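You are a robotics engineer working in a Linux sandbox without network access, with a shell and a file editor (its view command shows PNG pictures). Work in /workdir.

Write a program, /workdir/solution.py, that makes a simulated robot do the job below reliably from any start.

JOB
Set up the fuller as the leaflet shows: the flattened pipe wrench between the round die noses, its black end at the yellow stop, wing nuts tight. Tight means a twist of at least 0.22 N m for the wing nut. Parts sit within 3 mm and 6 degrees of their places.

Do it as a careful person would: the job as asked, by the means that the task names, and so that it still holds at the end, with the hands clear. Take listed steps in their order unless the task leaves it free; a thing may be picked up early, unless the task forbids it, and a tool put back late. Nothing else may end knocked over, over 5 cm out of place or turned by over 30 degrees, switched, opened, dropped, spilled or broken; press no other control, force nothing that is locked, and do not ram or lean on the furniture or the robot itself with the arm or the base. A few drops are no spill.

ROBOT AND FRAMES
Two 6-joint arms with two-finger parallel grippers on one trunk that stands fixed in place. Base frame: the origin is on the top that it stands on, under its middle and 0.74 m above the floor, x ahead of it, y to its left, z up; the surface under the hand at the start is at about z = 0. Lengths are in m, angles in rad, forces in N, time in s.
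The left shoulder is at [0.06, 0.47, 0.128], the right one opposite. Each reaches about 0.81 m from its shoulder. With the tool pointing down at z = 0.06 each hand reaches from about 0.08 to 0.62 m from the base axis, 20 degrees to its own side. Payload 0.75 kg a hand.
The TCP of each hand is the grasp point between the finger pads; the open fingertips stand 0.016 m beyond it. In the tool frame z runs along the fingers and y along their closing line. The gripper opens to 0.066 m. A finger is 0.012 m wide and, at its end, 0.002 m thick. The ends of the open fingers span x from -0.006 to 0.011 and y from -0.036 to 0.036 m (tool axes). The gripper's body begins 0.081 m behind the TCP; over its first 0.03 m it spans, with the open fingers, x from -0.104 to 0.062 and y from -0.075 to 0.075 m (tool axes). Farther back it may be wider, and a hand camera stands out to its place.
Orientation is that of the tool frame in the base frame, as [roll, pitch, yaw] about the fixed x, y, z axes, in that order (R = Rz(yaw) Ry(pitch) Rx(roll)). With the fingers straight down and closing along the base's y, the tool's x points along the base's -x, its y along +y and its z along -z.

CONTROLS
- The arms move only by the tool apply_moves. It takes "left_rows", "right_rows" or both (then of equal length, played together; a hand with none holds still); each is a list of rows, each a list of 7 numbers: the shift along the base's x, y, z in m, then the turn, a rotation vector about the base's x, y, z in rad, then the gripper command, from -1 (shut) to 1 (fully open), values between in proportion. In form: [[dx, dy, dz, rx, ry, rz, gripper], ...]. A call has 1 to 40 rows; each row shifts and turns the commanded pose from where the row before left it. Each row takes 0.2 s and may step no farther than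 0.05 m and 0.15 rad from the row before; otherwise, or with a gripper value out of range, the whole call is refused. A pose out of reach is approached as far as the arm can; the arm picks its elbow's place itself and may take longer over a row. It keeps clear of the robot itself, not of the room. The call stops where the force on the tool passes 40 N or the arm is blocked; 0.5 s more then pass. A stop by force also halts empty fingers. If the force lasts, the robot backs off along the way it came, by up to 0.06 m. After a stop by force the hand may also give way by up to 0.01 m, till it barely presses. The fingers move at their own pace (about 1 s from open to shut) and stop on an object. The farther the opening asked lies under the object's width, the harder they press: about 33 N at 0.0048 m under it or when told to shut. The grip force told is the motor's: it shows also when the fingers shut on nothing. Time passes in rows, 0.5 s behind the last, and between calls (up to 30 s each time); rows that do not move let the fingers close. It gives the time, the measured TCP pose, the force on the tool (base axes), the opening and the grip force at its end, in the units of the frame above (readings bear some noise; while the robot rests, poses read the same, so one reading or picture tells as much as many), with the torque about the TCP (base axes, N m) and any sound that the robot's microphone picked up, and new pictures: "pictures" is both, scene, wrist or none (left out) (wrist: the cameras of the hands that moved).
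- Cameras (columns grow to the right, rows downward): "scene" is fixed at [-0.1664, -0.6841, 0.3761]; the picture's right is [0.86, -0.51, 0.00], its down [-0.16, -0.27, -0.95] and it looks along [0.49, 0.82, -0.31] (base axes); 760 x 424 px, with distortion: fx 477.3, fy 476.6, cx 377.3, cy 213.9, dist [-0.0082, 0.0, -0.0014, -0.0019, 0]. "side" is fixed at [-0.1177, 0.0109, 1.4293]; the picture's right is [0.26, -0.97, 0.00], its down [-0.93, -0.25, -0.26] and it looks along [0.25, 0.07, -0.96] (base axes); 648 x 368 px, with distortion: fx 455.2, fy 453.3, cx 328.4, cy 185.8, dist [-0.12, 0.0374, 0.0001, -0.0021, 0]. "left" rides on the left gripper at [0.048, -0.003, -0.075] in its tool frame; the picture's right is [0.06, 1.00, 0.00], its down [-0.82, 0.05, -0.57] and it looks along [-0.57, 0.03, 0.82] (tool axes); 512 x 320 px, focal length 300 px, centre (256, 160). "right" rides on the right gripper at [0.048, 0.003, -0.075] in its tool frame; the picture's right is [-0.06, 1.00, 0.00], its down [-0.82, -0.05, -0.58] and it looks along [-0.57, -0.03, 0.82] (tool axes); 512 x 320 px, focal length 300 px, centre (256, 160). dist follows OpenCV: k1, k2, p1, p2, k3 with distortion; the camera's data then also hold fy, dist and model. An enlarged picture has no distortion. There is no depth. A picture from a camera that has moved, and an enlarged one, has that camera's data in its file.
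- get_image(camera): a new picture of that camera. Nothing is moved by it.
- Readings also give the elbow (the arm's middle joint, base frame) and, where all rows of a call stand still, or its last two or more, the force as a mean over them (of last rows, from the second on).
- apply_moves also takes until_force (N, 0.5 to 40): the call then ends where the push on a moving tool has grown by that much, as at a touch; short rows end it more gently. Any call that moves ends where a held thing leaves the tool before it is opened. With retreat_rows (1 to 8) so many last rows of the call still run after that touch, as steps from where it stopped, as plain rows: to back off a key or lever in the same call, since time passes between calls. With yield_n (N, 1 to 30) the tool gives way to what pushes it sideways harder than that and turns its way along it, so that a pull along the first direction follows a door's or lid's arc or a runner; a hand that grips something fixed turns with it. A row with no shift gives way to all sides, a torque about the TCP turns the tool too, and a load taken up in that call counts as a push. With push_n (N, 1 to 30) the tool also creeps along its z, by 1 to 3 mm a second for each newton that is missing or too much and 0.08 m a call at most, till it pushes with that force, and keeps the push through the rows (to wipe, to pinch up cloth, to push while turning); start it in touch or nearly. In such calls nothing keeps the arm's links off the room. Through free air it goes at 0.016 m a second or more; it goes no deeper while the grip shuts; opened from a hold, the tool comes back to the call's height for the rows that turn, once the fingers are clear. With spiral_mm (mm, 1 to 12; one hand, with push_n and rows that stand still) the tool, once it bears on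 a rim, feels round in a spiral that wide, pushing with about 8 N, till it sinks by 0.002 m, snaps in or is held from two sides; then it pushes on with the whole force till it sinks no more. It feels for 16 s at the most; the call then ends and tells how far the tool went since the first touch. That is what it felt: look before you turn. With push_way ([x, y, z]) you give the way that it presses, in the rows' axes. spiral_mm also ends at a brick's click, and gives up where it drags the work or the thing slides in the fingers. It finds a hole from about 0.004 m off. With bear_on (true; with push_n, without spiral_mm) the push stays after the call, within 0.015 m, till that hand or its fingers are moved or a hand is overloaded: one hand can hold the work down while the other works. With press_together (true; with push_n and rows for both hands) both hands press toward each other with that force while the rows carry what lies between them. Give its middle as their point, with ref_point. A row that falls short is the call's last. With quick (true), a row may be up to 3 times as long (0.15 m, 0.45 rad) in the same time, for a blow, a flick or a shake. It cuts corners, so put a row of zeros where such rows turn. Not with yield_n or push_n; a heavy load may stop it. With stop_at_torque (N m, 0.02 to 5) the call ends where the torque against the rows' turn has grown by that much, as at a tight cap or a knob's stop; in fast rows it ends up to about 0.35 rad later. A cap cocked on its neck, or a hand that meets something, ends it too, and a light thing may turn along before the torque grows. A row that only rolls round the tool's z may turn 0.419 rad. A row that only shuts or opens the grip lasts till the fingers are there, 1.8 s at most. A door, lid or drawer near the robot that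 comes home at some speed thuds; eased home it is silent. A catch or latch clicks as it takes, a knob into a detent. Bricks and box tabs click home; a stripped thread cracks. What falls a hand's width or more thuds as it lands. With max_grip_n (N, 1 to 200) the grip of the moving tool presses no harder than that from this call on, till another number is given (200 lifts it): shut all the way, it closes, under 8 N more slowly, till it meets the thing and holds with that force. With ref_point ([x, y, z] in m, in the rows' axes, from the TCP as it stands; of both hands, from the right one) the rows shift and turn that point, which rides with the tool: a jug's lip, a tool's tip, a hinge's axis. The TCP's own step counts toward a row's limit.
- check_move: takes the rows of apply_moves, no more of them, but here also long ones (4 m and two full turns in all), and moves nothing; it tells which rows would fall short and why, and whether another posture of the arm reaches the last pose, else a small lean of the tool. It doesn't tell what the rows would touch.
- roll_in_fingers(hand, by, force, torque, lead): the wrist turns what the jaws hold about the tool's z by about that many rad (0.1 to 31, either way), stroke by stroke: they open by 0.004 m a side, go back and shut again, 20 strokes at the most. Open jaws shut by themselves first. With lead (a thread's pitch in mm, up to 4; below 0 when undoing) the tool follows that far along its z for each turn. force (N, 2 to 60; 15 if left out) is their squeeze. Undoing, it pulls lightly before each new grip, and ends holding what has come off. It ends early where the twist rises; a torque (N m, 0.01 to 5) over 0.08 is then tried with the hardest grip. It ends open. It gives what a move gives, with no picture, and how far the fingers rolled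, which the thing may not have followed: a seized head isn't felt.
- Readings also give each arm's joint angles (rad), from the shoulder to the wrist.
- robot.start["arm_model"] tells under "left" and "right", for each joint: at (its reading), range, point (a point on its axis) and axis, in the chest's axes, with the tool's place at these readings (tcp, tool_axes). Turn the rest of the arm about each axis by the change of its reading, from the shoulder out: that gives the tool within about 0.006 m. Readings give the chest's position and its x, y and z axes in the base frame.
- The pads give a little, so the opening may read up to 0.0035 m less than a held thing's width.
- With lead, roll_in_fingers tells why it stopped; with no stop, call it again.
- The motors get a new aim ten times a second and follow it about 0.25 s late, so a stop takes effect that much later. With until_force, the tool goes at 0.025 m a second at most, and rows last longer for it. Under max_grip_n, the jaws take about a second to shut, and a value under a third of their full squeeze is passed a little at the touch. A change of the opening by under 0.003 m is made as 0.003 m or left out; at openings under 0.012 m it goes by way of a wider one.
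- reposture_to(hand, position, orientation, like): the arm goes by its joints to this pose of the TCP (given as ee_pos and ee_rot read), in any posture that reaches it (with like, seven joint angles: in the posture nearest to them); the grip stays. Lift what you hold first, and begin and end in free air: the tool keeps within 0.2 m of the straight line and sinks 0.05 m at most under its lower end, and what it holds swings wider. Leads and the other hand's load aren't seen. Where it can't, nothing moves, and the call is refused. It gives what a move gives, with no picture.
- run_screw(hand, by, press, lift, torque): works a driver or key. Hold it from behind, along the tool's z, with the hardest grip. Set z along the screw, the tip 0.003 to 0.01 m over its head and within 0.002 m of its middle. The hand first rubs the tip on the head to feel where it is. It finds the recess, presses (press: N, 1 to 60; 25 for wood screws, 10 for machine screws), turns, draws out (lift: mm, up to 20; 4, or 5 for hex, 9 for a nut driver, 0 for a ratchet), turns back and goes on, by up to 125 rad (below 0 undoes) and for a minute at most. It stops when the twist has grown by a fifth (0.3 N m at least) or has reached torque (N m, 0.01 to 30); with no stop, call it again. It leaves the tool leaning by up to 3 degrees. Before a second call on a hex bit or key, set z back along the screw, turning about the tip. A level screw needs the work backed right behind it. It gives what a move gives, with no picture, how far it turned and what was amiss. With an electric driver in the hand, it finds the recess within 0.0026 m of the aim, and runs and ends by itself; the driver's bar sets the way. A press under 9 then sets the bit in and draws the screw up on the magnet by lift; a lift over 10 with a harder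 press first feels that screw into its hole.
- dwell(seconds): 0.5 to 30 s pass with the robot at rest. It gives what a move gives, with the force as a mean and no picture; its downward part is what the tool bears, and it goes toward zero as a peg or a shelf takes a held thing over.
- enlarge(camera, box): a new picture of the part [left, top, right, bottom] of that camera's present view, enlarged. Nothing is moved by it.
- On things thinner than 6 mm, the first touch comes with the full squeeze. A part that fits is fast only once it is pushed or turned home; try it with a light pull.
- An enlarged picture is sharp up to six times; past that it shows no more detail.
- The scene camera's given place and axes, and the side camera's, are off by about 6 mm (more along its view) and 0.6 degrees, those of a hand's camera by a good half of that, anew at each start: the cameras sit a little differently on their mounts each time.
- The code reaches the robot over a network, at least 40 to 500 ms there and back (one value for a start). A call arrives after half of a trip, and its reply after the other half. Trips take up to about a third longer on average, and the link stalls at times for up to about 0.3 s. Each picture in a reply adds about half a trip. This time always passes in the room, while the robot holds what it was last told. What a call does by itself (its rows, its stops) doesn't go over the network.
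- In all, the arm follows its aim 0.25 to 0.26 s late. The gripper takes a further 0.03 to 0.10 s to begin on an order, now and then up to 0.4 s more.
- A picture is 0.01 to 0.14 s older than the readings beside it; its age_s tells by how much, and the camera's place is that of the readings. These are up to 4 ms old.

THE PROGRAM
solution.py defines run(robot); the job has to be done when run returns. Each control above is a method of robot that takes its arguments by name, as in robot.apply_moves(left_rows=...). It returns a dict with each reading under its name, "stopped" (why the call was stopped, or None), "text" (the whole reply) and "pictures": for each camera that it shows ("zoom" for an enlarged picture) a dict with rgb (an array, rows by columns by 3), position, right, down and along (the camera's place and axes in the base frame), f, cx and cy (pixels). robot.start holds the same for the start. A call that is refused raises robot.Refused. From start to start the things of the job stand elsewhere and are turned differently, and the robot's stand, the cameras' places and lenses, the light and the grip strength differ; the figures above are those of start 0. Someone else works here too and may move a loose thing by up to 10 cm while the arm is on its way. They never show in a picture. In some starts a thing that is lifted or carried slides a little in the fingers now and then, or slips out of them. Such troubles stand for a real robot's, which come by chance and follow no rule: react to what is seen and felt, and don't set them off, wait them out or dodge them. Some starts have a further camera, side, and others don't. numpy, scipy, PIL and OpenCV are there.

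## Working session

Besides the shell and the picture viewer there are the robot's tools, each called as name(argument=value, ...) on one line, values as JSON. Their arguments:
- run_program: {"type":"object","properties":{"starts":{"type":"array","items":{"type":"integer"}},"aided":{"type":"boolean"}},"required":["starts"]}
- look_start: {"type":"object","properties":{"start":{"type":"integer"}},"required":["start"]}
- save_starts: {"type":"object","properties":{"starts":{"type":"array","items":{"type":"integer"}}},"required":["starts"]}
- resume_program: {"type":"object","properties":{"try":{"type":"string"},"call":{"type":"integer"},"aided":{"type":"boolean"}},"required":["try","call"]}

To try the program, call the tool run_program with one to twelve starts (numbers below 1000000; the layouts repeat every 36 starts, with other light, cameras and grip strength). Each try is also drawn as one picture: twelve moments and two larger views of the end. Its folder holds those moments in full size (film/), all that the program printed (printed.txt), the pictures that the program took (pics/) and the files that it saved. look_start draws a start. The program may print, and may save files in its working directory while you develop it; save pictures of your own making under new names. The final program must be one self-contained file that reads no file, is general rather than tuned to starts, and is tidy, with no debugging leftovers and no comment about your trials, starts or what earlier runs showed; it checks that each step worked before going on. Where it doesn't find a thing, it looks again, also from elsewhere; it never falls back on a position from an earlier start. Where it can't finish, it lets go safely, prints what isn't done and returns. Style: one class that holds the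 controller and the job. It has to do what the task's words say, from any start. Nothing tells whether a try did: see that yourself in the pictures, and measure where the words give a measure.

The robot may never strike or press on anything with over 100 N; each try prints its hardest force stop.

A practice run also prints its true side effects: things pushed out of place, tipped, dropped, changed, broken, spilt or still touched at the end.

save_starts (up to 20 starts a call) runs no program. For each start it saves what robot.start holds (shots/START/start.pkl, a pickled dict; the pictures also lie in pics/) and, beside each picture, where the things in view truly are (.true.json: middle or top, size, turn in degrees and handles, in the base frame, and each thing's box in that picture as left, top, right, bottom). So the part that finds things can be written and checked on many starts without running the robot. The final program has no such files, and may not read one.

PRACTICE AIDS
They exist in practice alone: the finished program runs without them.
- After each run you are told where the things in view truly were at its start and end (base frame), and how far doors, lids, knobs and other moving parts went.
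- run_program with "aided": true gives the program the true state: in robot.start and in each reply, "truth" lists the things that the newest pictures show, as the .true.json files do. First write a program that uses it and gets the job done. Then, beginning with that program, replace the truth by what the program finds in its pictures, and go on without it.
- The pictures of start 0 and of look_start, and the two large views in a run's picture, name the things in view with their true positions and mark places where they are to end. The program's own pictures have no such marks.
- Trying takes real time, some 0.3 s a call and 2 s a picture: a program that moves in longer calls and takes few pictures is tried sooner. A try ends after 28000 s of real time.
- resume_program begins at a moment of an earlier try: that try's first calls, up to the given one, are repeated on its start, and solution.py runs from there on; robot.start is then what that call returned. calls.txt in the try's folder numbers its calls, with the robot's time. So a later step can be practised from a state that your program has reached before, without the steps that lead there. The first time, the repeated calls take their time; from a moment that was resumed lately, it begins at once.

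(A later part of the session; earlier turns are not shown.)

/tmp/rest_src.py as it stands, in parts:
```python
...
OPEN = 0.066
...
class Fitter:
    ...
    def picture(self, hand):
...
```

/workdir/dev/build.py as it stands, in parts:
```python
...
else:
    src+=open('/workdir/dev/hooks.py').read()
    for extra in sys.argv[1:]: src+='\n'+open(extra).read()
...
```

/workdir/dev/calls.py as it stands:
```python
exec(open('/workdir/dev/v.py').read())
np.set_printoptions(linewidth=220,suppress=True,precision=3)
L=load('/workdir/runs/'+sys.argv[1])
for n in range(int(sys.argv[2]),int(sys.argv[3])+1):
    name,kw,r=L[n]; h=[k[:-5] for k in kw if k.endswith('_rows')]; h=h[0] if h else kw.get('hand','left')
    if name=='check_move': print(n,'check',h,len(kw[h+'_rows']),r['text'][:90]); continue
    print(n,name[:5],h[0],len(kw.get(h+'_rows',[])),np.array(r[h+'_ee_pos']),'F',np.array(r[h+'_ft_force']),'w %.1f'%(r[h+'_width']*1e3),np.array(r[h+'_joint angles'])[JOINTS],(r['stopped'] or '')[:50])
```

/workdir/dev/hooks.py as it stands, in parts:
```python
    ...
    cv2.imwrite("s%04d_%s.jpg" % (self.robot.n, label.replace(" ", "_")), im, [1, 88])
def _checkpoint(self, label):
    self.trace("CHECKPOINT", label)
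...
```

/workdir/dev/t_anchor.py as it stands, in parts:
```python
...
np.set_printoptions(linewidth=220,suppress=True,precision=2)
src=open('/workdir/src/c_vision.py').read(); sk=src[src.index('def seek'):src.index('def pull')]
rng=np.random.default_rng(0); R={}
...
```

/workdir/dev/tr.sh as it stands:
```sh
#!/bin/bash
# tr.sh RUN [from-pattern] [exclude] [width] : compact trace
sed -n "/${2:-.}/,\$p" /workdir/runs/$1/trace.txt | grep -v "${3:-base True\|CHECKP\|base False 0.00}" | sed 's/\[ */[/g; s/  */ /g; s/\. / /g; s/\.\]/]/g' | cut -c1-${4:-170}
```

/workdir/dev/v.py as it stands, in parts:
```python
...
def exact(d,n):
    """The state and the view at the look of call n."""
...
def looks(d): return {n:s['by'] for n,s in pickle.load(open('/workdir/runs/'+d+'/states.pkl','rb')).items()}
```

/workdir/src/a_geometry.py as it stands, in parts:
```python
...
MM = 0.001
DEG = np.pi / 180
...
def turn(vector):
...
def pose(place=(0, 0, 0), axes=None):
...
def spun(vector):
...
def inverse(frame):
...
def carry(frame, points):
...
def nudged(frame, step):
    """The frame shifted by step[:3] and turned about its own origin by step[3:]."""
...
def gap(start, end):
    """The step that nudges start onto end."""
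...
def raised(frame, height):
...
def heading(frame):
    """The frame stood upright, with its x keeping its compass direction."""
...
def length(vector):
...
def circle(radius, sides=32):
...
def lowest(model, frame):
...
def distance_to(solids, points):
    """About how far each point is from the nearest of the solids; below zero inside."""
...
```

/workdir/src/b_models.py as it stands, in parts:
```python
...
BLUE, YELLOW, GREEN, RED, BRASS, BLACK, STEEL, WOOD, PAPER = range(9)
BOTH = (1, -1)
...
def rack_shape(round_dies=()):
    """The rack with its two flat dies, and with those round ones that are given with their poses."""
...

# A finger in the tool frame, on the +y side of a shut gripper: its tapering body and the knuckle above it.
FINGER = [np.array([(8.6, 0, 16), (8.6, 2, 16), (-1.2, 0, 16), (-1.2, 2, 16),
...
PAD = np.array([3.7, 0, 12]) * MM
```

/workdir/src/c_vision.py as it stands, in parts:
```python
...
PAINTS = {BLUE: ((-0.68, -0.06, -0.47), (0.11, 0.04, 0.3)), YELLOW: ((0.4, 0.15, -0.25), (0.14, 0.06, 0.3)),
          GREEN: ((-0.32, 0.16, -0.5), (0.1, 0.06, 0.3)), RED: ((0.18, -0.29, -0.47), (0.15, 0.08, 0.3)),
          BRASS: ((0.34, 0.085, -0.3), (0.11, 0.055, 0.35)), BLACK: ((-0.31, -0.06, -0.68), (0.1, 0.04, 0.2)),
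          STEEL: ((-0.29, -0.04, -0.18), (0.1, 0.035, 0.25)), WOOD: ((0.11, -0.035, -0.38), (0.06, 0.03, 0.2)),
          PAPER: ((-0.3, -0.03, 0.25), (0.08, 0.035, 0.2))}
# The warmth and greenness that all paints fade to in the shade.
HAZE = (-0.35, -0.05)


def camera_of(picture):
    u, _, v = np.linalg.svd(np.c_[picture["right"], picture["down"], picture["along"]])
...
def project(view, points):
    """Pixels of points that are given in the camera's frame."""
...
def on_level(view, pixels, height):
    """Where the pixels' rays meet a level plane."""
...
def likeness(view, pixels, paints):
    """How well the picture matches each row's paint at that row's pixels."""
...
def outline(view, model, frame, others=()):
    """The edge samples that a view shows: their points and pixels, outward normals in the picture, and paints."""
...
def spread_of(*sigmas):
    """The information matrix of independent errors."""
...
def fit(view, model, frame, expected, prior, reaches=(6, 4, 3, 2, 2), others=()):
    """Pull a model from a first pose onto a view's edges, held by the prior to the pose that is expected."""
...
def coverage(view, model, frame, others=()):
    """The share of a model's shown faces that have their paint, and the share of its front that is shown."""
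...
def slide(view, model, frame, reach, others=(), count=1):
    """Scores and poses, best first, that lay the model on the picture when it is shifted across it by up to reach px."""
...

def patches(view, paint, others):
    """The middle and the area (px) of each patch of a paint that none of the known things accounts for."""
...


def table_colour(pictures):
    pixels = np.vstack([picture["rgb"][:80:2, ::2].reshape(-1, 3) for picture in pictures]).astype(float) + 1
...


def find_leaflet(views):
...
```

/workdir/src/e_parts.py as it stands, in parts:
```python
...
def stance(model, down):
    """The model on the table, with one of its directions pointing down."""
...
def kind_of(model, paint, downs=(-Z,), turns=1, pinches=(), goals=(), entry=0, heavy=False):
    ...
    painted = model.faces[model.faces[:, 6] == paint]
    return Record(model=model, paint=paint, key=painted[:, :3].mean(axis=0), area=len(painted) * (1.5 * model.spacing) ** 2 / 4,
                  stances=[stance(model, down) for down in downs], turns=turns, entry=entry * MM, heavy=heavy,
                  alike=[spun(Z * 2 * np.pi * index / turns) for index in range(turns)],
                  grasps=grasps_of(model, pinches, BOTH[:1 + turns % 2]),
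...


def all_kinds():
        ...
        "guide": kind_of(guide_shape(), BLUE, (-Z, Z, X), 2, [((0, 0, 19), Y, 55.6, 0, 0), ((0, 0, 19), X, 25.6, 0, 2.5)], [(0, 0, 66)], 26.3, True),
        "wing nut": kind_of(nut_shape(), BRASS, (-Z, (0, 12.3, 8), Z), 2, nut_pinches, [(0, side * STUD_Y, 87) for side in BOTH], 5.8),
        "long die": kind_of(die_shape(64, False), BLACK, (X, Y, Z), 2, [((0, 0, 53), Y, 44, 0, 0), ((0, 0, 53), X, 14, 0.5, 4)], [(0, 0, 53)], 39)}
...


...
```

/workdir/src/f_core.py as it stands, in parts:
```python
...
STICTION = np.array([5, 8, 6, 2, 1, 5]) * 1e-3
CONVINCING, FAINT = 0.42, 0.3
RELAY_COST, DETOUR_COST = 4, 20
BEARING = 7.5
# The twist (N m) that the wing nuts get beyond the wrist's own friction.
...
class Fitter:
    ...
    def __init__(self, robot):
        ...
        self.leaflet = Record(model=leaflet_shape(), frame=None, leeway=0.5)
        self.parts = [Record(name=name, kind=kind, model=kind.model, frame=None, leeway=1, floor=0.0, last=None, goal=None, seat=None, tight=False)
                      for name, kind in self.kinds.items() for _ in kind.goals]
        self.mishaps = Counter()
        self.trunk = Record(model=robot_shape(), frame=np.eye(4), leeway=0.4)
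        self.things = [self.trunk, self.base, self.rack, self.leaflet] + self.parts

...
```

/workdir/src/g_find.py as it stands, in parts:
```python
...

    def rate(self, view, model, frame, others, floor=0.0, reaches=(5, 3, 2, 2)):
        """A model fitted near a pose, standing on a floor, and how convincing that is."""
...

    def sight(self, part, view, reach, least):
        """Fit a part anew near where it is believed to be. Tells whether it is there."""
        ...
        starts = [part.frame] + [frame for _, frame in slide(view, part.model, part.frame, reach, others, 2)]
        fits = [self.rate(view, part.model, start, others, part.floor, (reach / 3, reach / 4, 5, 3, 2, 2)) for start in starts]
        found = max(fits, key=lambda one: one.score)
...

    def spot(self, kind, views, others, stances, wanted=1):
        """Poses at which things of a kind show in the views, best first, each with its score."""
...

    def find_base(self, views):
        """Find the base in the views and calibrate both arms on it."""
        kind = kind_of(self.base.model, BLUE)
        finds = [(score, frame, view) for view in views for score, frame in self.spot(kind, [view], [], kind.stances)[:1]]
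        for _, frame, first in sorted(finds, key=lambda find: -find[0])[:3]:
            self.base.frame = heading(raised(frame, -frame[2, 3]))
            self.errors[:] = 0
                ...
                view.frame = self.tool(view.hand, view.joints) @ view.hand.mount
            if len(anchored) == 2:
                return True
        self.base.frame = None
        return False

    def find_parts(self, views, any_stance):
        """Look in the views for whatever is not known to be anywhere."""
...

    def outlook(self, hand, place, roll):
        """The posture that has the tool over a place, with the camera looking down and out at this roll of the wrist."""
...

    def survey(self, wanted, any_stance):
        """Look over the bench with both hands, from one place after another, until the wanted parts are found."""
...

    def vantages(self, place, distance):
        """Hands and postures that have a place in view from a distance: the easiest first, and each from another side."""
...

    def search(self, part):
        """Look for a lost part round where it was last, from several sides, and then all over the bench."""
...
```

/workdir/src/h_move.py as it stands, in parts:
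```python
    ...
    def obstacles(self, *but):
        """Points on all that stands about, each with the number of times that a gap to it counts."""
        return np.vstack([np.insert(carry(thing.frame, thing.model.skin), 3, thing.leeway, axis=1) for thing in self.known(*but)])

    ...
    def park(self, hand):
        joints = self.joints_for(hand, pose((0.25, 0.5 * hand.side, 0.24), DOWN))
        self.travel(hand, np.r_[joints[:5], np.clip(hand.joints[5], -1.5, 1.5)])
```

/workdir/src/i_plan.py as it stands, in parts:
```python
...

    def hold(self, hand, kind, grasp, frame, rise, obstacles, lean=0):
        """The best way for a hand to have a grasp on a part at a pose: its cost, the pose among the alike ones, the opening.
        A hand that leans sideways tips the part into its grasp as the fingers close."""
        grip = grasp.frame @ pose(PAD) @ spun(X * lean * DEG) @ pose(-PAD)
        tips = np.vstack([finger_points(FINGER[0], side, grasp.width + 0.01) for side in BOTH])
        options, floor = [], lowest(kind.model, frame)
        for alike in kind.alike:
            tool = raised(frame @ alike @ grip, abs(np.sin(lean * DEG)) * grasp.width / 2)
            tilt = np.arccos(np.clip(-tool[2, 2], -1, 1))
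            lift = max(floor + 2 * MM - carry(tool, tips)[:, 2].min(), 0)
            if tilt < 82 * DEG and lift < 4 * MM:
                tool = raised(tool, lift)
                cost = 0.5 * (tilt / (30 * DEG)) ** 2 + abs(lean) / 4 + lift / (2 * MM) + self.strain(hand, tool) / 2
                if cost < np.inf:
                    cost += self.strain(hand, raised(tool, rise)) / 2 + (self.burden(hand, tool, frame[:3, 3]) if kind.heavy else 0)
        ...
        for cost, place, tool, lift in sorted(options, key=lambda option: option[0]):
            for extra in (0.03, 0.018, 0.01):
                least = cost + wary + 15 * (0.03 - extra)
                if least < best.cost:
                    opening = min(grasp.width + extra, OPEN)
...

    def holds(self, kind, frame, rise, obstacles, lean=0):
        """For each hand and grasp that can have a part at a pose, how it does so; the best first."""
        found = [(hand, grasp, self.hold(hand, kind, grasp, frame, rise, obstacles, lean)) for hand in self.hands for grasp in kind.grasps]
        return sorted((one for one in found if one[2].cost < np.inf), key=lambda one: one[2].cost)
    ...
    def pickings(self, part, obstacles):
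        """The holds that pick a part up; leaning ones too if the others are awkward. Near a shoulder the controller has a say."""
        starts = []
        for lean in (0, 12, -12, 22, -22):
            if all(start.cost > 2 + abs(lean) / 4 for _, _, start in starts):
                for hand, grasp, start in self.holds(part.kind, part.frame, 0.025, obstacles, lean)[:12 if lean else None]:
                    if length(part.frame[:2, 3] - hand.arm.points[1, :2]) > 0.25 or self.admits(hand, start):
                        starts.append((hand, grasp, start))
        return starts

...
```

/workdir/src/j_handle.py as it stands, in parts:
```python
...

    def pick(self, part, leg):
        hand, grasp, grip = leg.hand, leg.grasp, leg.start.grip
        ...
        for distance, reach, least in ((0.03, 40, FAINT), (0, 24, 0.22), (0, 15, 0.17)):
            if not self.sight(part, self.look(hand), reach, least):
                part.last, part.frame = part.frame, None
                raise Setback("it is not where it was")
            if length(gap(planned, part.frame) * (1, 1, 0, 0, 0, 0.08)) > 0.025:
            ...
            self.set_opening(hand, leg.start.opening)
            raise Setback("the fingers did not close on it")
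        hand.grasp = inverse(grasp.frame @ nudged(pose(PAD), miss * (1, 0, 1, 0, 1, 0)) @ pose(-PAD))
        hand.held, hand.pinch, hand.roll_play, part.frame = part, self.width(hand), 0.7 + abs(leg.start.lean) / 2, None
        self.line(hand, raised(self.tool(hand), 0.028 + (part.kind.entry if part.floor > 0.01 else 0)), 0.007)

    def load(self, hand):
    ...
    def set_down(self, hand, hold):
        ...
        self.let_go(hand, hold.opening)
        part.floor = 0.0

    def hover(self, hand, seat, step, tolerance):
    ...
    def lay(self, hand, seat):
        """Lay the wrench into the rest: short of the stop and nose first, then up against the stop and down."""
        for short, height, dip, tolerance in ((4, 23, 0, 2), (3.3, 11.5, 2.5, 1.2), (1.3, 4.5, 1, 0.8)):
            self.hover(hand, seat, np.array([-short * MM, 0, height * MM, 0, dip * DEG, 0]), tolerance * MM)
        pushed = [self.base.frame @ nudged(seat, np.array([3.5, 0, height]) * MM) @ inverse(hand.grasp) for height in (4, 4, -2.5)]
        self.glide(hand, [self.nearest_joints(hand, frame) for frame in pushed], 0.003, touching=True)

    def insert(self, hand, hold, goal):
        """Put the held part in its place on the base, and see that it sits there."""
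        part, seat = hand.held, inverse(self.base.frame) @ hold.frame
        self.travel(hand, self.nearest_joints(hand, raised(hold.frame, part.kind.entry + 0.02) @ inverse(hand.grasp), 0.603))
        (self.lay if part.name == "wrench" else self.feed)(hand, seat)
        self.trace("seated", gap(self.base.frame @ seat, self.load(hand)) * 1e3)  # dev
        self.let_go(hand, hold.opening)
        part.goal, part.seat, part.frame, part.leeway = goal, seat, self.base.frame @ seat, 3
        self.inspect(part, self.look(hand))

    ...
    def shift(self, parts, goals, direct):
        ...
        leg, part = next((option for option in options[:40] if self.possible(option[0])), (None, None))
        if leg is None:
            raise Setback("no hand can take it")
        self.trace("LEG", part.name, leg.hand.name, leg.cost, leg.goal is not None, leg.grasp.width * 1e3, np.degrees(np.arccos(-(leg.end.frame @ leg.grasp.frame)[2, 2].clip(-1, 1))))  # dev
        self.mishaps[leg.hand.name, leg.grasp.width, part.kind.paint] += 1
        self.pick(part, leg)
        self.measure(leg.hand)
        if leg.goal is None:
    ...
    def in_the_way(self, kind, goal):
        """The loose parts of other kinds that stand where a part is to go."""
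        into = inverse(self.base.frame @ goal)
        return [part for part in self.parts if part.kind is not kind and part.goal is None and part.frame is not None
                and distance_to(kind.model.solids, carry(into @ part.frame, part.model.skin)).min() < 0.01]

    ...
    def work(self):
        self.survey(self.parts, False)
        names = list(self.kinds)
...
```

```bash
cd /workdir && python3 - <<'EOF'
import re
def sub(path, old, new, count=1):
    s=open(path).read(); assert old in s, (path, old[:60]); open(path,'w').write(s.replace(old,new,count))

# ---- vision: clues and guesses become plain functions
s=open('src/c_vision.py').read()
a=s.index('def patches('); b=s.index('def table_colour')
s=s[:a]+'''def rate(view, model, frame, others, floor=0.0, reaches=(5, 3, 2, 2)):
    """A model fitted near a pose, standing on a floor, and how convincing that is."""
    prior = spread_of([8 * MM] * 2, 2 * MM, [1 * DEG] * 2, 8 * DEG)
    found = fit(view, model, frame, raised(frame, floor - lowest(model, frame)), prior, reaches, others)
    painted, found.shown = coverage(view, model, found.frame, others)
    found.score = found.support * np.sqrt(painted)
    found.painted = painted  # dev
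    return found


def confirm(views, model, frame, others, floor=0.0):
    """A find: the score of a pose over all views that show it, and that pose as the best of them sees it."""
    fits = []
    for view in views:
        distance = length(frame[:3, 3] - view.frame[:3, 3])
        if distance < 0.7 and coverage(view, model, frame, others)[1] > 0.35:
            found = rate(view, model, frame, others, floor)
            fits.append((found.shown ** 2 * (0.4 / max(distance, 0.2)) ** 2, found))
    score = sum(weight * found.score for weight, found in fits) / (sum(weight for weight, _ in fits) + 0.15)
    return Record(score=score, frame=max(fits, key=lambda one: one[0] * one[1].score ** 2)[1].frame if fits else frame, floor=floor)


def settle(views, model, frame, others):
    """The find for a thing that may lie any way and on top of others, from a pose that suits the first of the views."""
    ray = frame[:3, 3] - views[0].frame[:3, 3]
    frame = max((nudged(frame, ray / ray[2] * height) for height in np.arange(0, 0.03, 0.005)),
                key=lambda start: sum(score for view in views[1:] for score, _ in slide(view, model, start, 6)))
    prior = spread_of([8 * MM] * 2, 5 * MM, [15 * DEG] * 3)
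    for view in views * 2:
        found = fit(view, model, frame, frame, prior, (6, 4, 3, 2), others)
        frame, prior = found.frame, np.linalg.inv(np.linalg.inv(prior + found.seen) + np.diag(np.r_[[1.5 * MM] * 3, [1.5 * DEG] * 3] ** 2))
    return confirm(views, model, frame, others, max(lowest(model, frame), 0))


def patches(view, paint, masks):
    """The middle and the area (px) of each patch of a paint outside the masks, which are solids with their poses."""
    mask = ((view.likeness[paint] > 0.5) & (view.free > 0.5)).astype(np.uint8)
    for piece, frame in masks:
        seen = carry(inverse(view.frame) @ frame, piece.points)
        if seen[:, 2].max() > 0.05:
            corners = cv2.convexHull(np.clip(project(view, seen), -9e3, 9e3).round().astype(np.int32))
            cv2.fillConvexPoly(mask, corners, 0)
            cv2.polylines(mask, [corners], True, 0, 5)
    mask = cv2.morphologyEx(cv2.morphologyEx(mask, cv2.MORPH_CLOSE, np.ones((3, 3))), cv2.MORPH_OPEN, np.ones((3, 3)))
    _, _, stats, middles = cv2.connectedComponentsWithStats(mask)
    return list(zip(middles[1:], stats[1:, cv2.CC_STAT_AREA]))


def clues(views, kind, masks):
    """The patches over the bench that have a kind's paint and about its size, the plainest first."""
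    found = []
    for view in views:
        for middle, area in patches(view, kind.paint, masks):
            place = on_level(view, middle[None], kind.key[2])[0]
            distance = length(place - view.frame[:3, 3])
            share = area * (distance / view.focal) ** 2 / kind.area
            if 0.15 < share < 2.2 and distance < 0.7 and -0.17 < place[0] < 0.7 and abs(place[1]) < 0.65:
                found.append(Record(view=view, middle=middle, place=place, size=np.sqrt(area), plainness=min(share, 0.9) / distance))
    return sorted(found, key=lambda clue: -clue.plainness)


def guesses(clue, kind, stances, others):
    """Poses on the table that would explain a clue, the likeliest first."""
    found = []
    for lying in stances:
        for yaw in np.arange(0, 2 * np.pi / (kind.turns if abs(lying[2, 2]) > 0.99 else 1) - 1e-6, 15 * DEG):
            frame = spun(Z * yaw) @ lying
            key = carry(frame, kind.key)
            frame = nudged(frame, on_level(clue.view, clue.middle[None], key[2])[0] - key)
            found += slide(clue.view, kind.model, frame, max(10, 0.55 * clue.size), others)
    return [frame for _, frame in sorted(found, key=lambda guess: -guess[0])]


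def apart(kind, one, other):
    return length(carry(one, kind.model.middle) - carry(other, kind.model.middle))


def distinct(kind, finds):
    """The best find at each place, best first."""
    finds = sorted(finds, key=lambda find: -find.score)
    return [find for index, find in enumerate(finds) if all(apart(kind, find.frame, better.frame) > 0.02 for better in finds[:index])]


def spot(views, kind, others, stances, wanted=1):
    """The finds of things of a kind that lie on the table in one of the stances, best first."""
    finds, tried, prior = [], [], spread_of([0.02] * 2, 2 * MM, [1 * DEG] * 2, 15 * DEG)
    for clue in clues(views, kind, [(piece, frame) for model, frame in others for piece in model.solids]):
        explained = any(find.score > CONVINCING and length((clue.place - carry(find.frame, kind.key))[:2]) < 0.02 + np.sqrt(kind.area) / 2 for find in finds)
        if explained or sum(length(clue.place - place) < 0.025 for place in tried) >= 3 or len(tried) >= 12 * wanted:
            continue
        tried.append(clue.place)
        near = [fit(clue.view, kind.model, frame, frame, prior, (12, 8, 5) if clue.size > 25 else (5,), others).frame
                for frame in guesses(clue, kind, stances, others)[:4]]
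        fits = [rate(clue.view, kind.model, frame, others) for frame in near]
        if fits:
            finds.append(confirm(views, kind.model, max(fits, key=lambda found: found.score * found.shown ** 0.25).frame, others))
    return distinct(kind, finds)


def scrutinise(views, kind, others, stances):
    """The finds, in close views from several sides, of things of a kind that lie about like one of the stances, on whatever it is."""
    hue, finds, tried = np.array(PAINTS[kind.paint][0][:2]), [], []
    masks = [(piece, frame) for model, frame in others for piece in model.solids if length(hue - PAINTS[piece.paint][0][:2]) < 0.15]
    for clue in clues(views, kind, masks):
        if sum(length(clue.place - place) < 0.025 for place in tried) < 2 and len(tried) < 5:
            tried.append(clue.place)
            ordered = sorted(views, key=lambda view: view is not clue.view)
            finds += [settle(ordered, kind.model, frame, others) for frame in guesses(clue, kind, stances, ())[:4 + len(stances) // 5]]
    return distinct(kind, finds)


'''+s[b:]
s=s.replace('''HAZE = (-0.35, -0.05)
''','''HAZE = (-0.35, -0.05)
# How well a model has to explain a picture.
CONVINCING, FAINT, DOUBTFUL = 0.42, 0.3, 0.2
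''')
open('src/c_vision.py','w').write(s)
sub('src/f_core.py','CONVINCING, FAINT = 0.42, 0.3\n','')

s=open('src/g_find.py').read()
a=s.index('    def rate('); b=s.index('    def sight(')
s=s[:a]+s[b:]
s=s.replace('self.rate(','rate(')
a=s.index('    def spot('); b=s.index('    def find_base(')
s=s[:a]+s[b:]
s=s.replace('''        finds = [(score, frame, view) for view in views for score, frame in self.spot(kind, [view], [], kind.stances)[:1]]
        for _, frame, first in sorted(finds, key=lambda find: -find[0])[:3]:
            self.base.frame = heading(raised(frame, -frame[2, 3]))''','''        finds = [(find, view) for view in views for find in spot([view], kind, [], kind.stances)[:1]]
        for find, first in sorted(finds, key=lambda one: -one[0].score)[:3]:
            self.base.frame = heading(raised(find.frame, -find.frame[2, 3]))''')
a=s.index('    def find_parts('); b=s.index('    def outlook(')
s=s[:a]+'''    def find_rack(self, views):
        """Find the rack in the views, and with it the dies that stand in it."""
        full = kind_of(rack_shape([(self.kinds[name].model, slot) for name, slot in RACK_SLOTS.items()]), WOOD)
        for find in spot(views, full, self.others(), full.stances)[:1]:
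            self.trace("rack", find.score)  # dev
            if find.score > FAINT:
                self.rack.frame = find.frame
                for part in self.parts:
                    if part.name in RACK_SLOTS:
                        part.frame, part.floor = find.frame @ RACK_SLOTS[part.name], RACK_SLOTS[part.name][2, 3]

    def find_parts(self, views):
        """Look in the views for whatever is not known to be anywhere, standing upright."""
        if self.leaflet.frame is None:
            self.leaflet.frame = find_leaflet(views)
        if self.rack.frame is None:
            self.find_rack(views)
        for name in ("guide", "wrench", "stock rest", "wing nut", "sleeve"):
            kind, missing = self.kinds[name], [part for part in self.parts if part.name == name and part.frame is None]
            finds = spot(views, kind, self.others(), kind.stances[:1], len(missing)) if missing else []
            self.trace_finds(name, finds)  # dev
            for part, find in zip(missing, finds):
                if find.score > FAINT:
                    part.frame, part.floor = find.frame, find.floor

'''+s[b:]
a=s.index('    def survey('); b=s.index('    def vantages(')
s=s[:a]+'''    def survey(self, wanted):
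        """Look over the bench with both hands, from one place after another, until the wanted parts are found."""
        for x, y, z in OUTLOOKS:
            views = []
            for hand in self.hands:
                with suppress(Setback):
                    views += self.look_round(hand, (x, y * hand.side, z))
            if self.base.frame is not None or self.find_base(views):
                self.find_parts(views)
                for part in wanted:
                    if part.frame is None and (self.rack.frame is not None or part.name not in RACK_SLOTS):
                        self.follow(part, spot(views, part.kind, self.others(), part.kind.stances))
                if all(part.frame is not None for part in wanted):
                    return

'''+s[b:]
a=s.index('    def search(')
s=s[:a]+'''    def examine(self, kind, place):
        """Look round a place on the table from three sides. Gives the finds of things of a kind there, best first."""
        views, others = [], self.others()
        for hand, joints in itertools.islice(self.vantages(place * (1, 1, 0), 0.27), 6):
            with suppress(Setback):
                views += [self.look_from(hand, joints)] if len(views) < 3 else []
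        finds = spot(views, kind, others, kind.stances)
        for find in finds:
            find.score += 0.03
        for stances in (kind.stances, kind.tumbles):
            finds = distinct(kind, finds + scrutinise(views, kind, others, stances))
            self.trace_finds("examine", finds, views, kind, others)  # dev
            if any(find.score > CONVINCING + 0.08 for find in finds):
                break
        return finds

    def follow(self, part, leads):
        """Examine the likeliest leads, and those that turn up on the way, until the part is plain to see."""
        for _ in range(3):
            leads = [lead for lead in distinct(part.kind, leads) if lead.score > DOUBTFUL / 2
                     and all(apart(part.kind, lead.frame, seen.frame) > 0.04 for seen in part.examined)]
            if leads and part.frame is None:
                finds = self.examine(part.kind, carry(leads[0].frame, part.model.middle))
                part.examined += [Record(score=0.0, frame=leads[0].frame)] + [find for find in finds if apart(part.kind, find.frame, leads[0].frame) < 0.08]
                leads += finds
                if finds and finds[0].score > CONVINCING:
                    part.frame, part.floor = finds[0].frame, finds[0].floor

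    def search(self, part):
        """Look for a lost part round where it was last, then all over the bench; in the end take the best that was seen."""
        part.examined = []
        if part.last is not None:
            self.follow(part, [Record(score=1.0, frame=part.last)])
        if part.frame is None:
            self.survey([part])
        for find in distinct(part.kind, part.examined)[:1]:
            if part.frame is None and find.score > DOUBTFUL:
                part.frame, part.floor = find.frame, find.floor
        if part.frame is None:
            raise Setback("it is nowhere to be seen")
'''
open('src/g_find.py','w').write(s)
sub('src/f_core.py','floor=0.0, last=None, goal=None, seat=None, tight=False)\n                      for name','floor=0.0, last=None, examined=[],\n                             goal=None, seat=None, tight=False) for name')
sub('src/j_handle.py','self.survey(self.parts, False)','self.survey(self.parts)')
sub('src/e_parts.py','''    return Record(model=model, paint=paint,''','''    tumbles = [turn(Z * azimuth) @ turn(Y * slope) @ -Z for slope in np.arange(0, 181, 30) * DEG
               for azimuth in np.arange(0, 2 * np.pi / turns - 1e-6, 31 * DEG / (np.sin(slope) + 1e-6))]
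    return Record(model=model, paint=paint,''')
sub('src/e_parts.py','''stances=[stance(model, down) for down in downs], turns=turns, entry=entry * MM, heavy=heavy,
                  alike''','''stances=[stance(model, down) for down in downs], tumbles=[stance(model, down) for down in tumbles],
                  turns=turns, entry=entry * MM, heavy=heavy, alike''')
sub('src/e_parts.py','(-Z, (0, 12.3, 8), Z), 2, nut_pinches','(-Z, (0, 12.3, 8), (0.3, 1, 0), (-0.3, 1, 0), Z), 2, nut_pinches')
s=open('dev/hooks.py').read()
s=s.replace('def _checkpoint(','''def _finds(self, label, finds, views=(), kind=None, others=()):
    if finds or views: self.trace(label, [(round(float(f.score), 2), (f.frame[:3, 3] * 1e3).round().astype(int).tolist(), f.frame[2, :3].round(1).tolist(), round(f.floor * 1e3)) for f in finds[:3]])
    for i, v in enumerate(views if finds else ()):
        im = np.clip(255 * (np.clip(v.rgb, 0, 9) * np.array([.72, .6, .44])) ** 0.7, 0, 255).astype(np.uint8)[:, :, ::-1].copy()
        for u in outline(v, kind.model, finds[0].frame, others).pixels:
            cv2.circle(im, (int(u[0] * 16), int(u[1] * 16)), 8, (255, 0, 255), -1, cv2.LINE_AA, 4)
        cv2.putText(im, "%d exam %.2f" % (self.robot.n, finds[0].score), (4, 312), 0, 0.55, (0, 255, 255), 1)
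        cv2.imwrite("s%04d_exam%d.jpg" % (self.robot.n, i), im, [1, 88])
Fitter.trace_finds = _finds
def _checkpoint(''')
open('dev/hooks.py','w').write(s)
EOF
python3 dev/build.py; cat > /tmp/t1.py <<'EOF'
exec(open('/workdir/dev/v.py').read())
np.set_printoptions(linewidth=200, suppress=True, precision=2)
K=all_kinds(); print({n:len(k.tumbles) for n,k in K.items()})
def show(f): return [(round(float(x.score),2),(x.frame[:3,3]*1e3).round().astype(int).tolist(),x.frame[2,:3].round(1).tolist(),round(x.floor*1e3)) for x in f[:3]]
for d,name in (('025_start102','wing nut'),('025_start90','sleeve'),('025_start84','wing nut')):
    L=looks(d); ns=[n for n in L if L[n]=='look_from']; print(d,ns)
    groups=[]
    for n in ns:
        if groups and n-groups[-1][-1]<6: groups[-1].append(n)
        else: groups.append([n])
    for g in [g for g in groups if len(g)>1][:4]:
        V=[exact(d,n)[1] for n in g[:3]]; F,_=exact(d,g[0]); ot=[(t.model,t.frame) for t in F.things if t.frame is not None and not (getattr(t,'name','')==name and t.last is not None and t.goal is None)]
        for lab,fn in (('spot',lambda:spot(V,K[name],ot,K[name].stances)),('free',lambda:scrutinise(V,K[name],ot,K[name].stances)),('tumb',lambda:scrutinise(V,K[name],ot,K[name].tumbles))):
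            t=time.time(); f=fn(); print(g,lab,'%.0fs'%(time.time()-t),show(f))
EOF
python3 /tmp/t1.py
```

```text
1768 lines
{'short die': 26, 'stock rest': 26, 'wrench': 48, 'sleeve': 7, 'guide': 26, 'wing nut': 26, 'long die': 26}
025_start102 [247, 250, 448, 451, 454, 457, 460, 463, 503, 506, 515, 518, 527, 530, 539, 542, 551, 554, 563, 566, 575, 578, 587, 590]
[247, 250] spot 0s []
[247, 250] free 0s []
[247, 250] tumb 0s []
[448, 451, 454, 457, 460, 463] spot 1s [(0.57, [297, 236, 10], [0.3, -1.0, 0.0], 0)]
[448, 451, 454, 457, 460, 463] free 2s [(0.58, [297, 236, 12], [0.2, -1.0, 0.0], 2)]
[448, 451, 454, 457, 460, 463] tumb 6s [(0.58, [297, 236, 12], [-0.1, 1.0, 0.0], 2)]
[503, 506] spot 1s [(0.6, [298, 235, 10], [0.3, -1.0, 0.0], 0)]
[503, 506] free 2s [(0.62, [298, 235, 10], [0.2, -1.0, 0.0], 0)]
[503, 506] tumb 4s [(0.62, [298, 235, 10], [-0.2, 1.0, 0.0], 0)]
[515, 518] spot 1s [(0.59, [298, 235, 10], [0.3, -1.0, 0.0], 0)]
[515, 518] free 2s [(0.61, [298, 235, 10], [0.2, -1.0, 0.0], 0)]
[515, 518] tumb 4s [(0.6, [298, 235, 10], [-0.2, 1.0, 0.0], 0)]
025_start90 [284, 287, 290, 293, 302, 305, 308, 311, 434, 437, 457, 460, 559, 562, 565, 568, 667, 670, 673, 676]
[284, 287, 290, 293] spot 0s [(0.22, [589, 416, 11], [-1.0, 0.0, 0.0], 0), (0.13, [364, 236, 11], [-1.0, -0.0, -0.0], 0)]
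[284, 287, 290, 293] free 1s [(0.25, [571, 466, 13], [-1.0, 0.0, 0.0], 2), (0.11, [362, 235, 16], [-1.0, 0.0, -0.1], 0)]
[284, 287, 290, 293] tumb 2s [(0.23, [588, 415, 12], [1.0, 0.1, 0.1], 1), (0.21, [582, 409, 14], [0.9, 0.0, 0.5], 4), (0.15, [362, 236, 11], [1.0, 0.1, 0.0], 0)]
[302, 305, 308, 311] spot 2s [(0.3, [566, 603, 11], [-1.0, 0.0, -0.0], 0), (0.18, [613, 216, 11], [-1.0, 0.0, -0.0], 0), (0.16, [575, 224, 11], [-1.0, -0.0, -0.0], 0)]
[302, 305, 308, 311] free 3s [(0.3, [566, 603, 11], [-1.0, 0.0, 0.0], 0), (0.14, [657, 191, 11], [-1.0, 0.0, 0.0], 0), (0.13, [620, 225, 27], [-1.0, 0.0, 0.1], 16)]
[302, 305, 308, 311] tumb 5s [(0.3, [566, 603, 11], [1.0, -0.0, 0.0], 0), (0.16, [605, 593, 30], [0.8, -0.0, 0.6], 21), (0.14, [664, 221, 33], [1.0, -0.0, 0.0], 22)]
[434, 437] spot 2s [(0.3, [503, 602, 11], [-1.0, -0.0, -0.0], 0), (0.18, [629, 659, 0], [-0.0, -0.0, 1.0], 0), (0.13, [617, 216, 11], [-1.0, 0.0, -0.0], 0)]
[434, 437] free 2s [(0.31, [510, 602, 12], [-1.0, -0.0, -0.0], 0), (0.19, [587, 628, 1], [0.0, 0.0, 1.0], 1), (0.18, [626, 655, 5], [-0.0, -0.0, 1.0], 5)]
[434, 437] tumb 3s [(0.31, [564, 601, 11], [1.0, -0.0, -0.0], 0), (0.2, [593, 641, 53], [0.5, -0.0, -0.9], 1), (0.2, [627, 654, 58], [-0.0, 0.0, -1.0], 4)]
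[457, 460] spot 0s [(0.27, [562, 512, 11], [-1.0, 0.0, 0.0], 0), (0.08, [377, 570, 11], [-1.0, 0.0, -0.0], 0)]
[457, 460] free 1s [(0.26, [616, 508, 14], [-1.0, -0.0, -0.1], 0), (0.09, [378, 570, 14], [-1.0, 0.0, -0.0], 2)]
[457, 460] tumb 1s [(0.25, [560, 513, 16], [1.0, 0.0, 0.1], 5), (0.09, [393, 564, 39], [0.9, 0.0, -0.5], 2)]
025_start84 [158, 459, 462, 525, 528, 567, 580, 593, 644, 653]
[459, 462] spot 1s [(0.59, [229, -395, 0], [0.0, -0.0, 1.0], 0)]
[459, 462] free 2s [(0.59, [229, -394, 0], [0.0, -0.0, 1.0], 0)]
[459, 462] tumb 5s [(0.59, [229, -394, 0], [0.0, -0.0, 1.0], 0)]
[525, 528] spot 1s [(0.49, [257, -372, 15], [-0.0, -0.8, -0.5], 0)]
[525, 528] free 2s [(0.48, [257, -372, 15], [0.0, -0.8, -0.6], 0)]
[525, 528] tumb 5s [(0.47, [256, -373, 16], [-0.1, 0.8, -0.6], 0)]
```

```bash
cd /workdir && dev/tr.sh 025_start80 "LEG wrench" "" 200 | head -24; grep -n "stopped\|LEG\|SETBACK" runs/025_start75/trace.txt | cut -c1-140 | tail -8
```

```text
166 206s LEG wrench left 15.96 True 24.00 0.00
169 221s sight wrench p0.85 0.51 [0.5 4.8 1.2 14.4 -3.3 -2 ]
171 224s sight wrench p0.88 0.51 [-0.4 0.9 -1.5 7.7 -6.2 -2.9]
174 227s sight wrench p0.86 0.45 [-0 0.3 0 1.2 -5.9 2.2]
175 229s stopped stopped in row 1 (left hand): the force on the tool passed its limit at 40 N (the readings are from after the stop); the commanded pose is now the measured one
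175 229s grip wrench [0.2 0.4 -2.6 -3.1 5.3 5 ] 3.20 24.00
176 230s SETBACK the fingers did not close on it
179 233s refused left hand would fall short: row 7, 8 (row 7: the arm would meet the robot's body; short by 0.055 m and 0.017 rad; no clear posture reaches the last pose from here)
180 233s refused left hand would fall short: row 7, 8 (row 7: the arm would meet the robot's body; short by 0.069 m and 0.035 rad; no clear posture reaches the last pose from here)
181 233s refused left hand would fall short: row 11, 12 (row 11: the arm would meet the robot's body; short by 0.052 m and 0.017 rad; no clear posture reaches the last pose from here)
182 233s refused left hand would fall short: row 12, 13 (row 12: the arm would meet the robot's body; short by 0.018 m and 0.0 rad; no clear posture reaches the last pose from here)
183 233s refused left hand would fall short: row 11, 12 (row 11: the arm would meet the robot's body; short by 0.021 m and 0.0 rad; no clear posture reaches the last pose from here)
184 233s refused left hand would fall short: row 12, 13 (row 12: the arm would meet the robot's body; short by 0.033 m and 0.0 rad; no clear posture reaches the last pose from here)
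185 233s refused left hand would fall short: row 12, 13 (row 12: the arm would meet the robot's body; short by 0.05 m and 0.0 rad; no clear posture reaches the last pose from here)
186 233s refused left hand would fall short: row 7, 8 (row 7: the arm would meet the robot's body; short by 0.024 m and 0.0 rad; no clear posture reaches the last pose from here)
187 233s refused left hand would fall short: row 12, 13 (row 12: the arm would meet the robot's body; short by 0.004 m and 0.0 rad; no clear posture reaches the last pose from here; it does with the t
188 233s refused left hand would fall short: row 12, 13 (row 12: the arm would meet the robot's body; short by 0.019 m and 0.0 rad; no clear posture reaches the last pose from here)
189 233s refused left hand would fall short: row 12, 13 (row 12: the arm would meet the robot's body; short by 0.03 m and 0.0 rad; no clear posture reaches the last pose from here)
190 233s refused left hand would fall short: row 7, 8 (row 7: the arm would meet the robot's body; short by 0.044 m and 0.0 rad; no clear posture reaches the last pose from here; it does with the tool
190 233s SETBACK no hand can take it
192 237s refused left hand would fall short: row 6, 7 (row 6: the arm would meet the robot's body; short by 0.051 m and 0.017 rad; no clear posture reaches the last pose from here)
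193 237s refused left hand would fall short: row 6, 7 (row 6: the arm would meet the robot's body; short by 0.065 m and 0.017 rad; no clear posture reaches the last pose from here)
194 237s refused left hand would fall short: row 10, 11 (row 10: the arm would meet the robot's body; short by 0.051 m and 0.017 rad; no clear posture reaches the last pose from here)
195 237s refused left hand would fall short: row 11, 12 (row 11: the arm would meet the robot's body; short by 0.017 m and 0.0 rad; no clear posture reaches the last pose from here)
144:206 295s SETBACK no hand can take it
147:207 295s SETBACK no hand can take it
150:208 295s SETBACK no hand can take it
153:209 295s SETBACK no hand can take it
156:210 295s SETBACK no hand can take it
159:211 295s SETBACK no hand can take it
162:212 295s SETBACK no hand can take it
165:213 295s SETBACK no hand can take it
```

```bash
cd /workdir && python3 dev/sheet.py 025_start80 169-174 c=3 s=1; python3 dev/calls.py 025_start80 173 177 | cut -c1-260
```

```text
3
173 apply l 3 [0.207 0.478 0.025] F [ 1.8 -2.   3.5] w 33.6 [ 0.171 -0.147  2.562 -0.185  1.1    1.388] 
174 apply l 1 [0.207 0.478 0.025] F [ 1.8 -0.2  3.1] w 33.6 [ 0.171 -0.147  2.564 -0.185  1.098  1.389] 
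175 apply l 1 [0.212 0.478 0.03 ] F [-3.   0.9 10.8] w 3.2 [ 0.171 -0.164  2.55  -0.187  1.112  1.395] stopped in row 1 (left hand): the force on the too
176 apply l 1 [0.214 0.477 0.029] F [-1.  -0.1  1.1] w 34.6 [ 0.171 -0.159  2.55  -0.187  1.098  1.395] 
177 apply l 4 [0.228 0.469 0.071] F [-0.2  1.1 -4.7] w 34.6 [ 0.195 -0.237  2.436 -0.164  1.285  1.382] 
```

View /tmp/s.jpg

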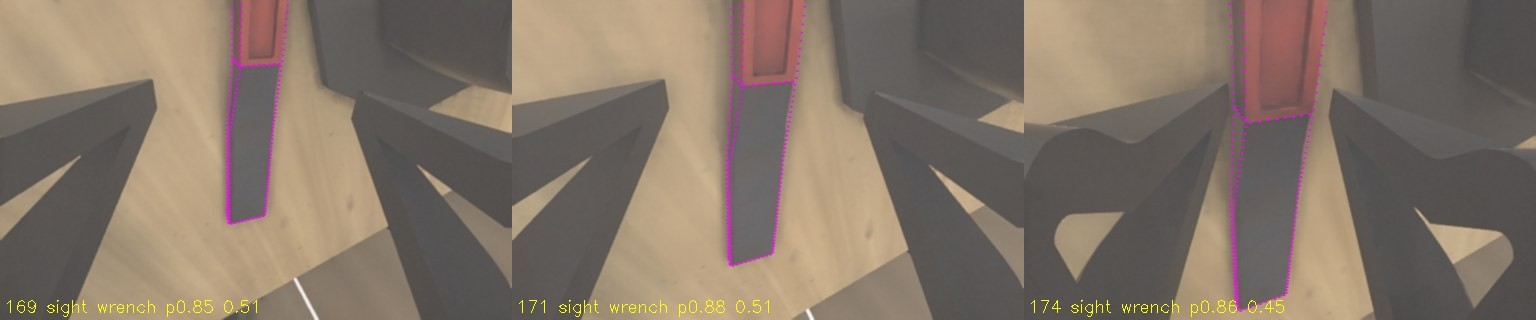

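```bash
cd /workdir && cat > /tmp/ed.py <<'EOF'
def sub(path, old, new, count=1):
    path='/workdir/src/'+path
    s=open(path).read(); assert old in s, (path, old[:70]); open(path,'w').write(s.replace(old,new,count))
EOF
python3 - <<'EOF'
exec(open('/tmp/ed.py').read())
sub('c_vision.py','place[0] < 0.7','place[0] < 0.62')
# walls
sub('b_models.py','''# A finger in the tool frame''','''def wall_points():
    """The boards behind the bench and at its left end, as they stand to the base."""
    foot = [(465, y) for y in range(-700, 700, 30)] + [(x, 700) for x in range(-350, 465, 30)]
    return np.array([(x, y, z) for x, y in foot for z in range(15, 450, 30)]) * MM


# A finger in the tool frame''')
sub('f_core.py','''        self.things = [''','''        self.walls = Record(model=Record(skin=wall_points()), frame=None, leeway=0.8)
        self.things = [''')
sub('g_find.py','''            if len(anchored) == 2:
''','''            if len(anchored) == 2:
                self.walls.frame = self.base.frame
''')
sub('h_move.py','''        return np.vstack([np.insert(carry(thing.frame, thing.model.skin), 3, thing.leeway, axis=1) for thing in self.known(*but)])''',
'''        things = [thing for thing in self.known(*but) + [self.walls] if thing.frame is not None]
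        return np.vstack([np.insert(carry(thing.frame, thing.model.skin), 3, thing.leeway, axis=1) for thing in things])''')
sub('h_move.py','(0.25, 0.5 * hand.side, 0.24)','(0.26, 0.48 * hand.side, 0.24)')
# holds
sub('i_plan.py','''rise, obstacles, lean=0):
        """The best way for a hand to have a grasp on a part at a pose: its cost, the pose among the alike ones, the opening.
        A hand that leans sideways tips the part into its grasp as the fingers close."""
        grip = grasp.frame @ pose(PAD) @ spun(X * lean * DEG) @ pose(-PAD)
''','''rise, obstacles, lean=0, aside=0):
        """The best way for a hand to have a grasp on a part at a pose: its cost, the pose among the alike ones, the opening.
        A hand that leans sideways, or stands aside (1 or -1) as far as it can, tips or drags the part into its grasp as it closes."""
        grip = grasp.frame @ pose(PAD) @ spun(X * lean * DEG) @ pose(Y * aside * ((OPEN - grasp.width) / 2 - 4.5 * MM) - PAD)
''')
sub('i_plan.py','options, floor = [], lowest(kind.model, frame)','options, floor = [], max(lowest(kind.model, frame), 0)')
sub('i_plan.py','''            tilt = np.arccos(np.clip(-tool[2, 2], -1, 1))
''','''            tilt, glance = np.arccos(np.clip([-tool[2, 2], -tool[2, :3] @ hand.mount[:3, 2]], -1, 1)) / DEG
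''')
sub('i_plan.py','''            if tilt < 82 * DEG and lift < 4 * MM:
                tool = raised(tool, lift)
                cost = 0.5 * (tilt / (30 * DEG)) ** 2 + abs(lean) / 4 + lift / (2 * MM) + self.strain(hand, tool) / 2
''','''            if tilt < 82 and lift < 4 * MM:
                tool = raised(tool, lift)
                cost = 0.5 * (tilt / 30) ** 2 + (max(glance - 50, 0) / 15) ** 2 + abs(lean) / 4 + 2 * abs(aside) + lift / (2 * MM)
                cost += self.strain(hand, tool) / 2
''')
sub('i_plan.py','''            for extra in (0.03, 0.018, 0.01):
                least = cost + wary + 15 * (0.03 - extra)
''','''            for extra in (OPEN,) if aside else (0.03, 0.018, 0.01):
                least = cost + wary + 15 * max(0.03 - extra, 0)
''')
sub('i_plan.py','''    def holds(self, kind, frame, rise, obstacles, lean=0):''','''    def holds(self, kind, frame, rise, obstacles, *slant):''')
sub('i_plan.py','self.hold(hand, kind, grasp, frame, rise, obstacles, lean))','self.hold(hand, kind, grasp, frame, rise, obstacles, *slant))')
sub('i_plan.py','''        """The holds that pick a part up; leaning ones too if the others are awkward. Near a shoulder the controller has a say."""
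        starts = []
        for lean in (0, 12, -12, 22, -22):
            if all(start.cost > 2 + abs(lean) / 4 for _, _, start in starts):
                for hand, grasp, start in self.holds(part.kind, part.frame, 0.025, obstacles, lean)[:12 if lean else None]:
                    if length(part.frame[:2, 3] - hand.arm.points[1, :2]) > 0.25 or self.admits(hand, start):
                        starts.append((hand, grasp, start))
        return starts''','''        """The holds that pick a part up; slanting ones too if the others are awkward. Near a shoulder the controller has a say."""
        starts = []
        for lean, aside in [(0, 0)] + [(sign * lean, sign * aside) for lean, aside in SLANTS for sign in BOTH]:
            if all(start.cost > 2 + abs(lean) / 4 + 2 * abs(aside) for _, _, start in starts):
                for hand, grasp, start in self.holds(part.kind, part.frame, 0.025, obstacles, lean, aside)[:12 if lean or aside else None]:
                    if length(part.frame[:2, 3] - hand.arm.points[1, :2]) > 0.25 or self.admits(hand, start):
                        starts.append((hand, grasp, start))
        return starts''')
sub('f_core.py','''BEARING = 7.5''','''SLANTS = [(0, 1), (12, 0), (12, 1), (22, 0), (22, 1)]
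BEARING = 7.5''')
# pick
sub('j_handle.py','''            if not self.sight(part, self.look(hand), reach, least):
                part.last, part.frame = part.frame, None
                raise Setback("it is not where it was")''','''            if not self.sight(part, self.look(hand), reach, least * (0.6 if part.examined else 1)):
                raise self.lost(part, "it is not where it was")''')
sub('j_handle.py','''            raise Setback("the fingers did not close on it")
''','''            raise self.lost(part, "the fingers did not close on it")
''')
sub('j_handle.py','''        hand.held, hand.pinch, hand.roll_play, part.frame = part, self.width(hand), 0.7 + abs(leg.start.lean) / 2, None
        self.line(hand, raised(self.tool(hand), 0.028 + (part.kind.entry if part.floor > 0.01 else 0)), 0.007)
''','''        hand.held, hand.pinch, hand.roll_play = part, self.width(hand), 0.7 + abs(leg.start.lean) / 2
        part.frame, part.examined = None, []
        self.line(hand, raised(self.tool(hand), rise), 0.007)

    def lost(self, part, why):
        part.last, part.frame = part.frame, None
        return Setback(why)
''')
sub('j_handle.py','def pick(self, part, leg):','def pick(self, part, leg, rise):')
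sub('j_handle.py','''        part.floor = 0.0
''','''        part.frame, part.floor = raised(part.frame, -lowest(part.model, part.frame)), 0.0
''')
sub('j_handle.py','''        """Lay the wrench into the rest: short of the stop and nose first, then up against the stop and down."""
        for short, height, dip, tolerance in ((4, 23, 0, 2), (3.3, 11.5, 2.5, 1.2), (1.3, 4.5, 1, 0.8)):
            self.hover(hand, seat, np.array([-short * MM, 0, height * MM, 0, dip * DEG, 0]), tolerance * MM)
        pushed = [self.base.frame @ nudged(seat, np.array([3.5, 0, height]) * MM) @ inverse(hand.grasp) for height in (4, 4, -2.5)]
''','''        """Lay the wrench into the rest: short of the stop and nose first, then up against the stop and down.
        It comes in along the way that the waist swings the arm, since that is the way that the arm gives."""
        radius = (self.tool(hand)[:3, 3] - hand.arm.points[1]) @ self.base.frame[:3, :3]
        way = X - Y * np.clip(radius[0] / radius[1], -0.7, 0.7)
        for short, height, dip, tolerance in ((4, 23, 0, 2), (3.3, 11.5, 2.5, 1.2), (1.3, 4.5, 1, 0.8)):
            if height * MM < gap(self.base.frame @ seat, self.load(hand))[2] + 8 * MM:
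                self.hover(hand, seat, np.r_[(height * Z - short * way) * MM, 0, dip * DEG, 0], tolerance * MM)
        pushed = [self.base.frame @ nudged(seat, (3.5 * way + height * Z) * MM) @ inverse(hand.grasp) for height in (4, 4, -2.5)]
''')
sub('j_handle.py','''        self.travel(hand, self.nearest_joints(hand, raised(hold.frame, part.kind.entry + 0.02) @ inverse(hand.grasp), 0.603))
''','''        if apart(part.kind, hold.frame, self.load(hand)) > 0.015:
            self.travel(hand, self.nearest_joints(hand, raised(hold.frame, part.kind.entry + 0.02) @ inverse(hand.grasp), 0.603))
''')
sub('j_handle.py','''self.base.frame @ seat, 3
''','''self.base.frame @ seat, 1 if part.name == "wrench" else 3
''')
sub('j_handle.py','''        if leg is None:
            raise Setback("no hand can take it")
''','''        if leg is None:
            raise self.lost(parts[0], "no hand can take it")
''')
sub('j_handle.py','''        self.pick(part, leg)
''','''        only_askew = part.name == "wrench" and leg.goal is not None and length(gap(leg.end.frame, part.frame) * (1, 1, 3, 0.1, 0.1, 0.1)) < 0.012
        self.pick(part, leg, 3 * MM if only_askew else 0.028 + part.kind.entry * (part.floor > 0.01))
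''')
sub('j_handle.py','''        """The loose parts of other kinds that stand where a part is to go."""
        into = inverse(self.base.frame @ goal)
        return [part for part in self.parts if part.kind is not kind and part.goal is None and part.frame is not None
                and distance_to(kind.model.solids, carry(into @ part.frame, part.model.skin)).min() < 0.01]''','''        """The loose parts of other kinds that stand at or under the place where a part is to go."""
        place = cKDTree(carry(self.base.frame @ goal, kind.model.skin)[:, :2])
        return [part for part in self.parts if part.kind is not kind and part.goal is None and part.frame is not None
                and place.query(carry(part.frame, part.model.skin)[:, :2])[0].min() < 0.014]''')
EOF
sed -n '/def inspect/,/def unseat/p' src/j_handle.py | head -5; python3 dev/build.py
```

```text
    def inspect(self, part, view):
        """See that a part sits at its seat, if need be from a second side. Where it does not, it counts as loose again."""
        for hand, joints in itertools.chain([(None, None)], itertools.islice(self.vantages(carry(part.frame, part.model.middle), 0.2), 2)):
            if hand:
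                view = self.look_from(hand, joints)
1789 lines
```

```bash
cd /workdir && cat runs/02[45]_*/trace.txt | grep SITS | sed -E 's/.*SITS ([a-z ]+) [0-9].* off ([0-9.]+).*/\1:\2/' | awk -F: '{a[$1]=a[$1]" "$2} END{for(k in a) print k, a[k]}' | while read l; do echo "$l" | python3 -c "
import sys,re; l=sys.stdin.read(); v=sorted(map(float,re.findall(r'[0-9.]+',l))); print(l[:10],len(v),'med',v[len(v)//2],'top',v[-6:])"; done
```

```text
guide  0.5 19 med 0.7 top [0.8, 0.9, 0.9, 0.9, 1.0, 1.2]
stock rest 24 med 0.6 top [0.7, 0.8, 1.1, 1.2, 1.4, 1.6]
short die  24 med 0.6 top [0.8, 0.8, 0.8, 1.0, 1.1, 1.2]
long die   14 med 1.3 top [1.3, 1.4, 1.4, 1.5, 1.6, 1.7]
wing nut   42 med 0.5 top [1.1, 1.2, 1.3, 3.1, 3.1, 3.3]
sleeve  0. 40 med 0.7 top [1.5, 1.5, 1.6, 1.7, 2.1, 2.3]
wrench  0. 25 med 1.8 top [2.1, 2.3, 2.4, 2.9, 3.5, 4.1]
```

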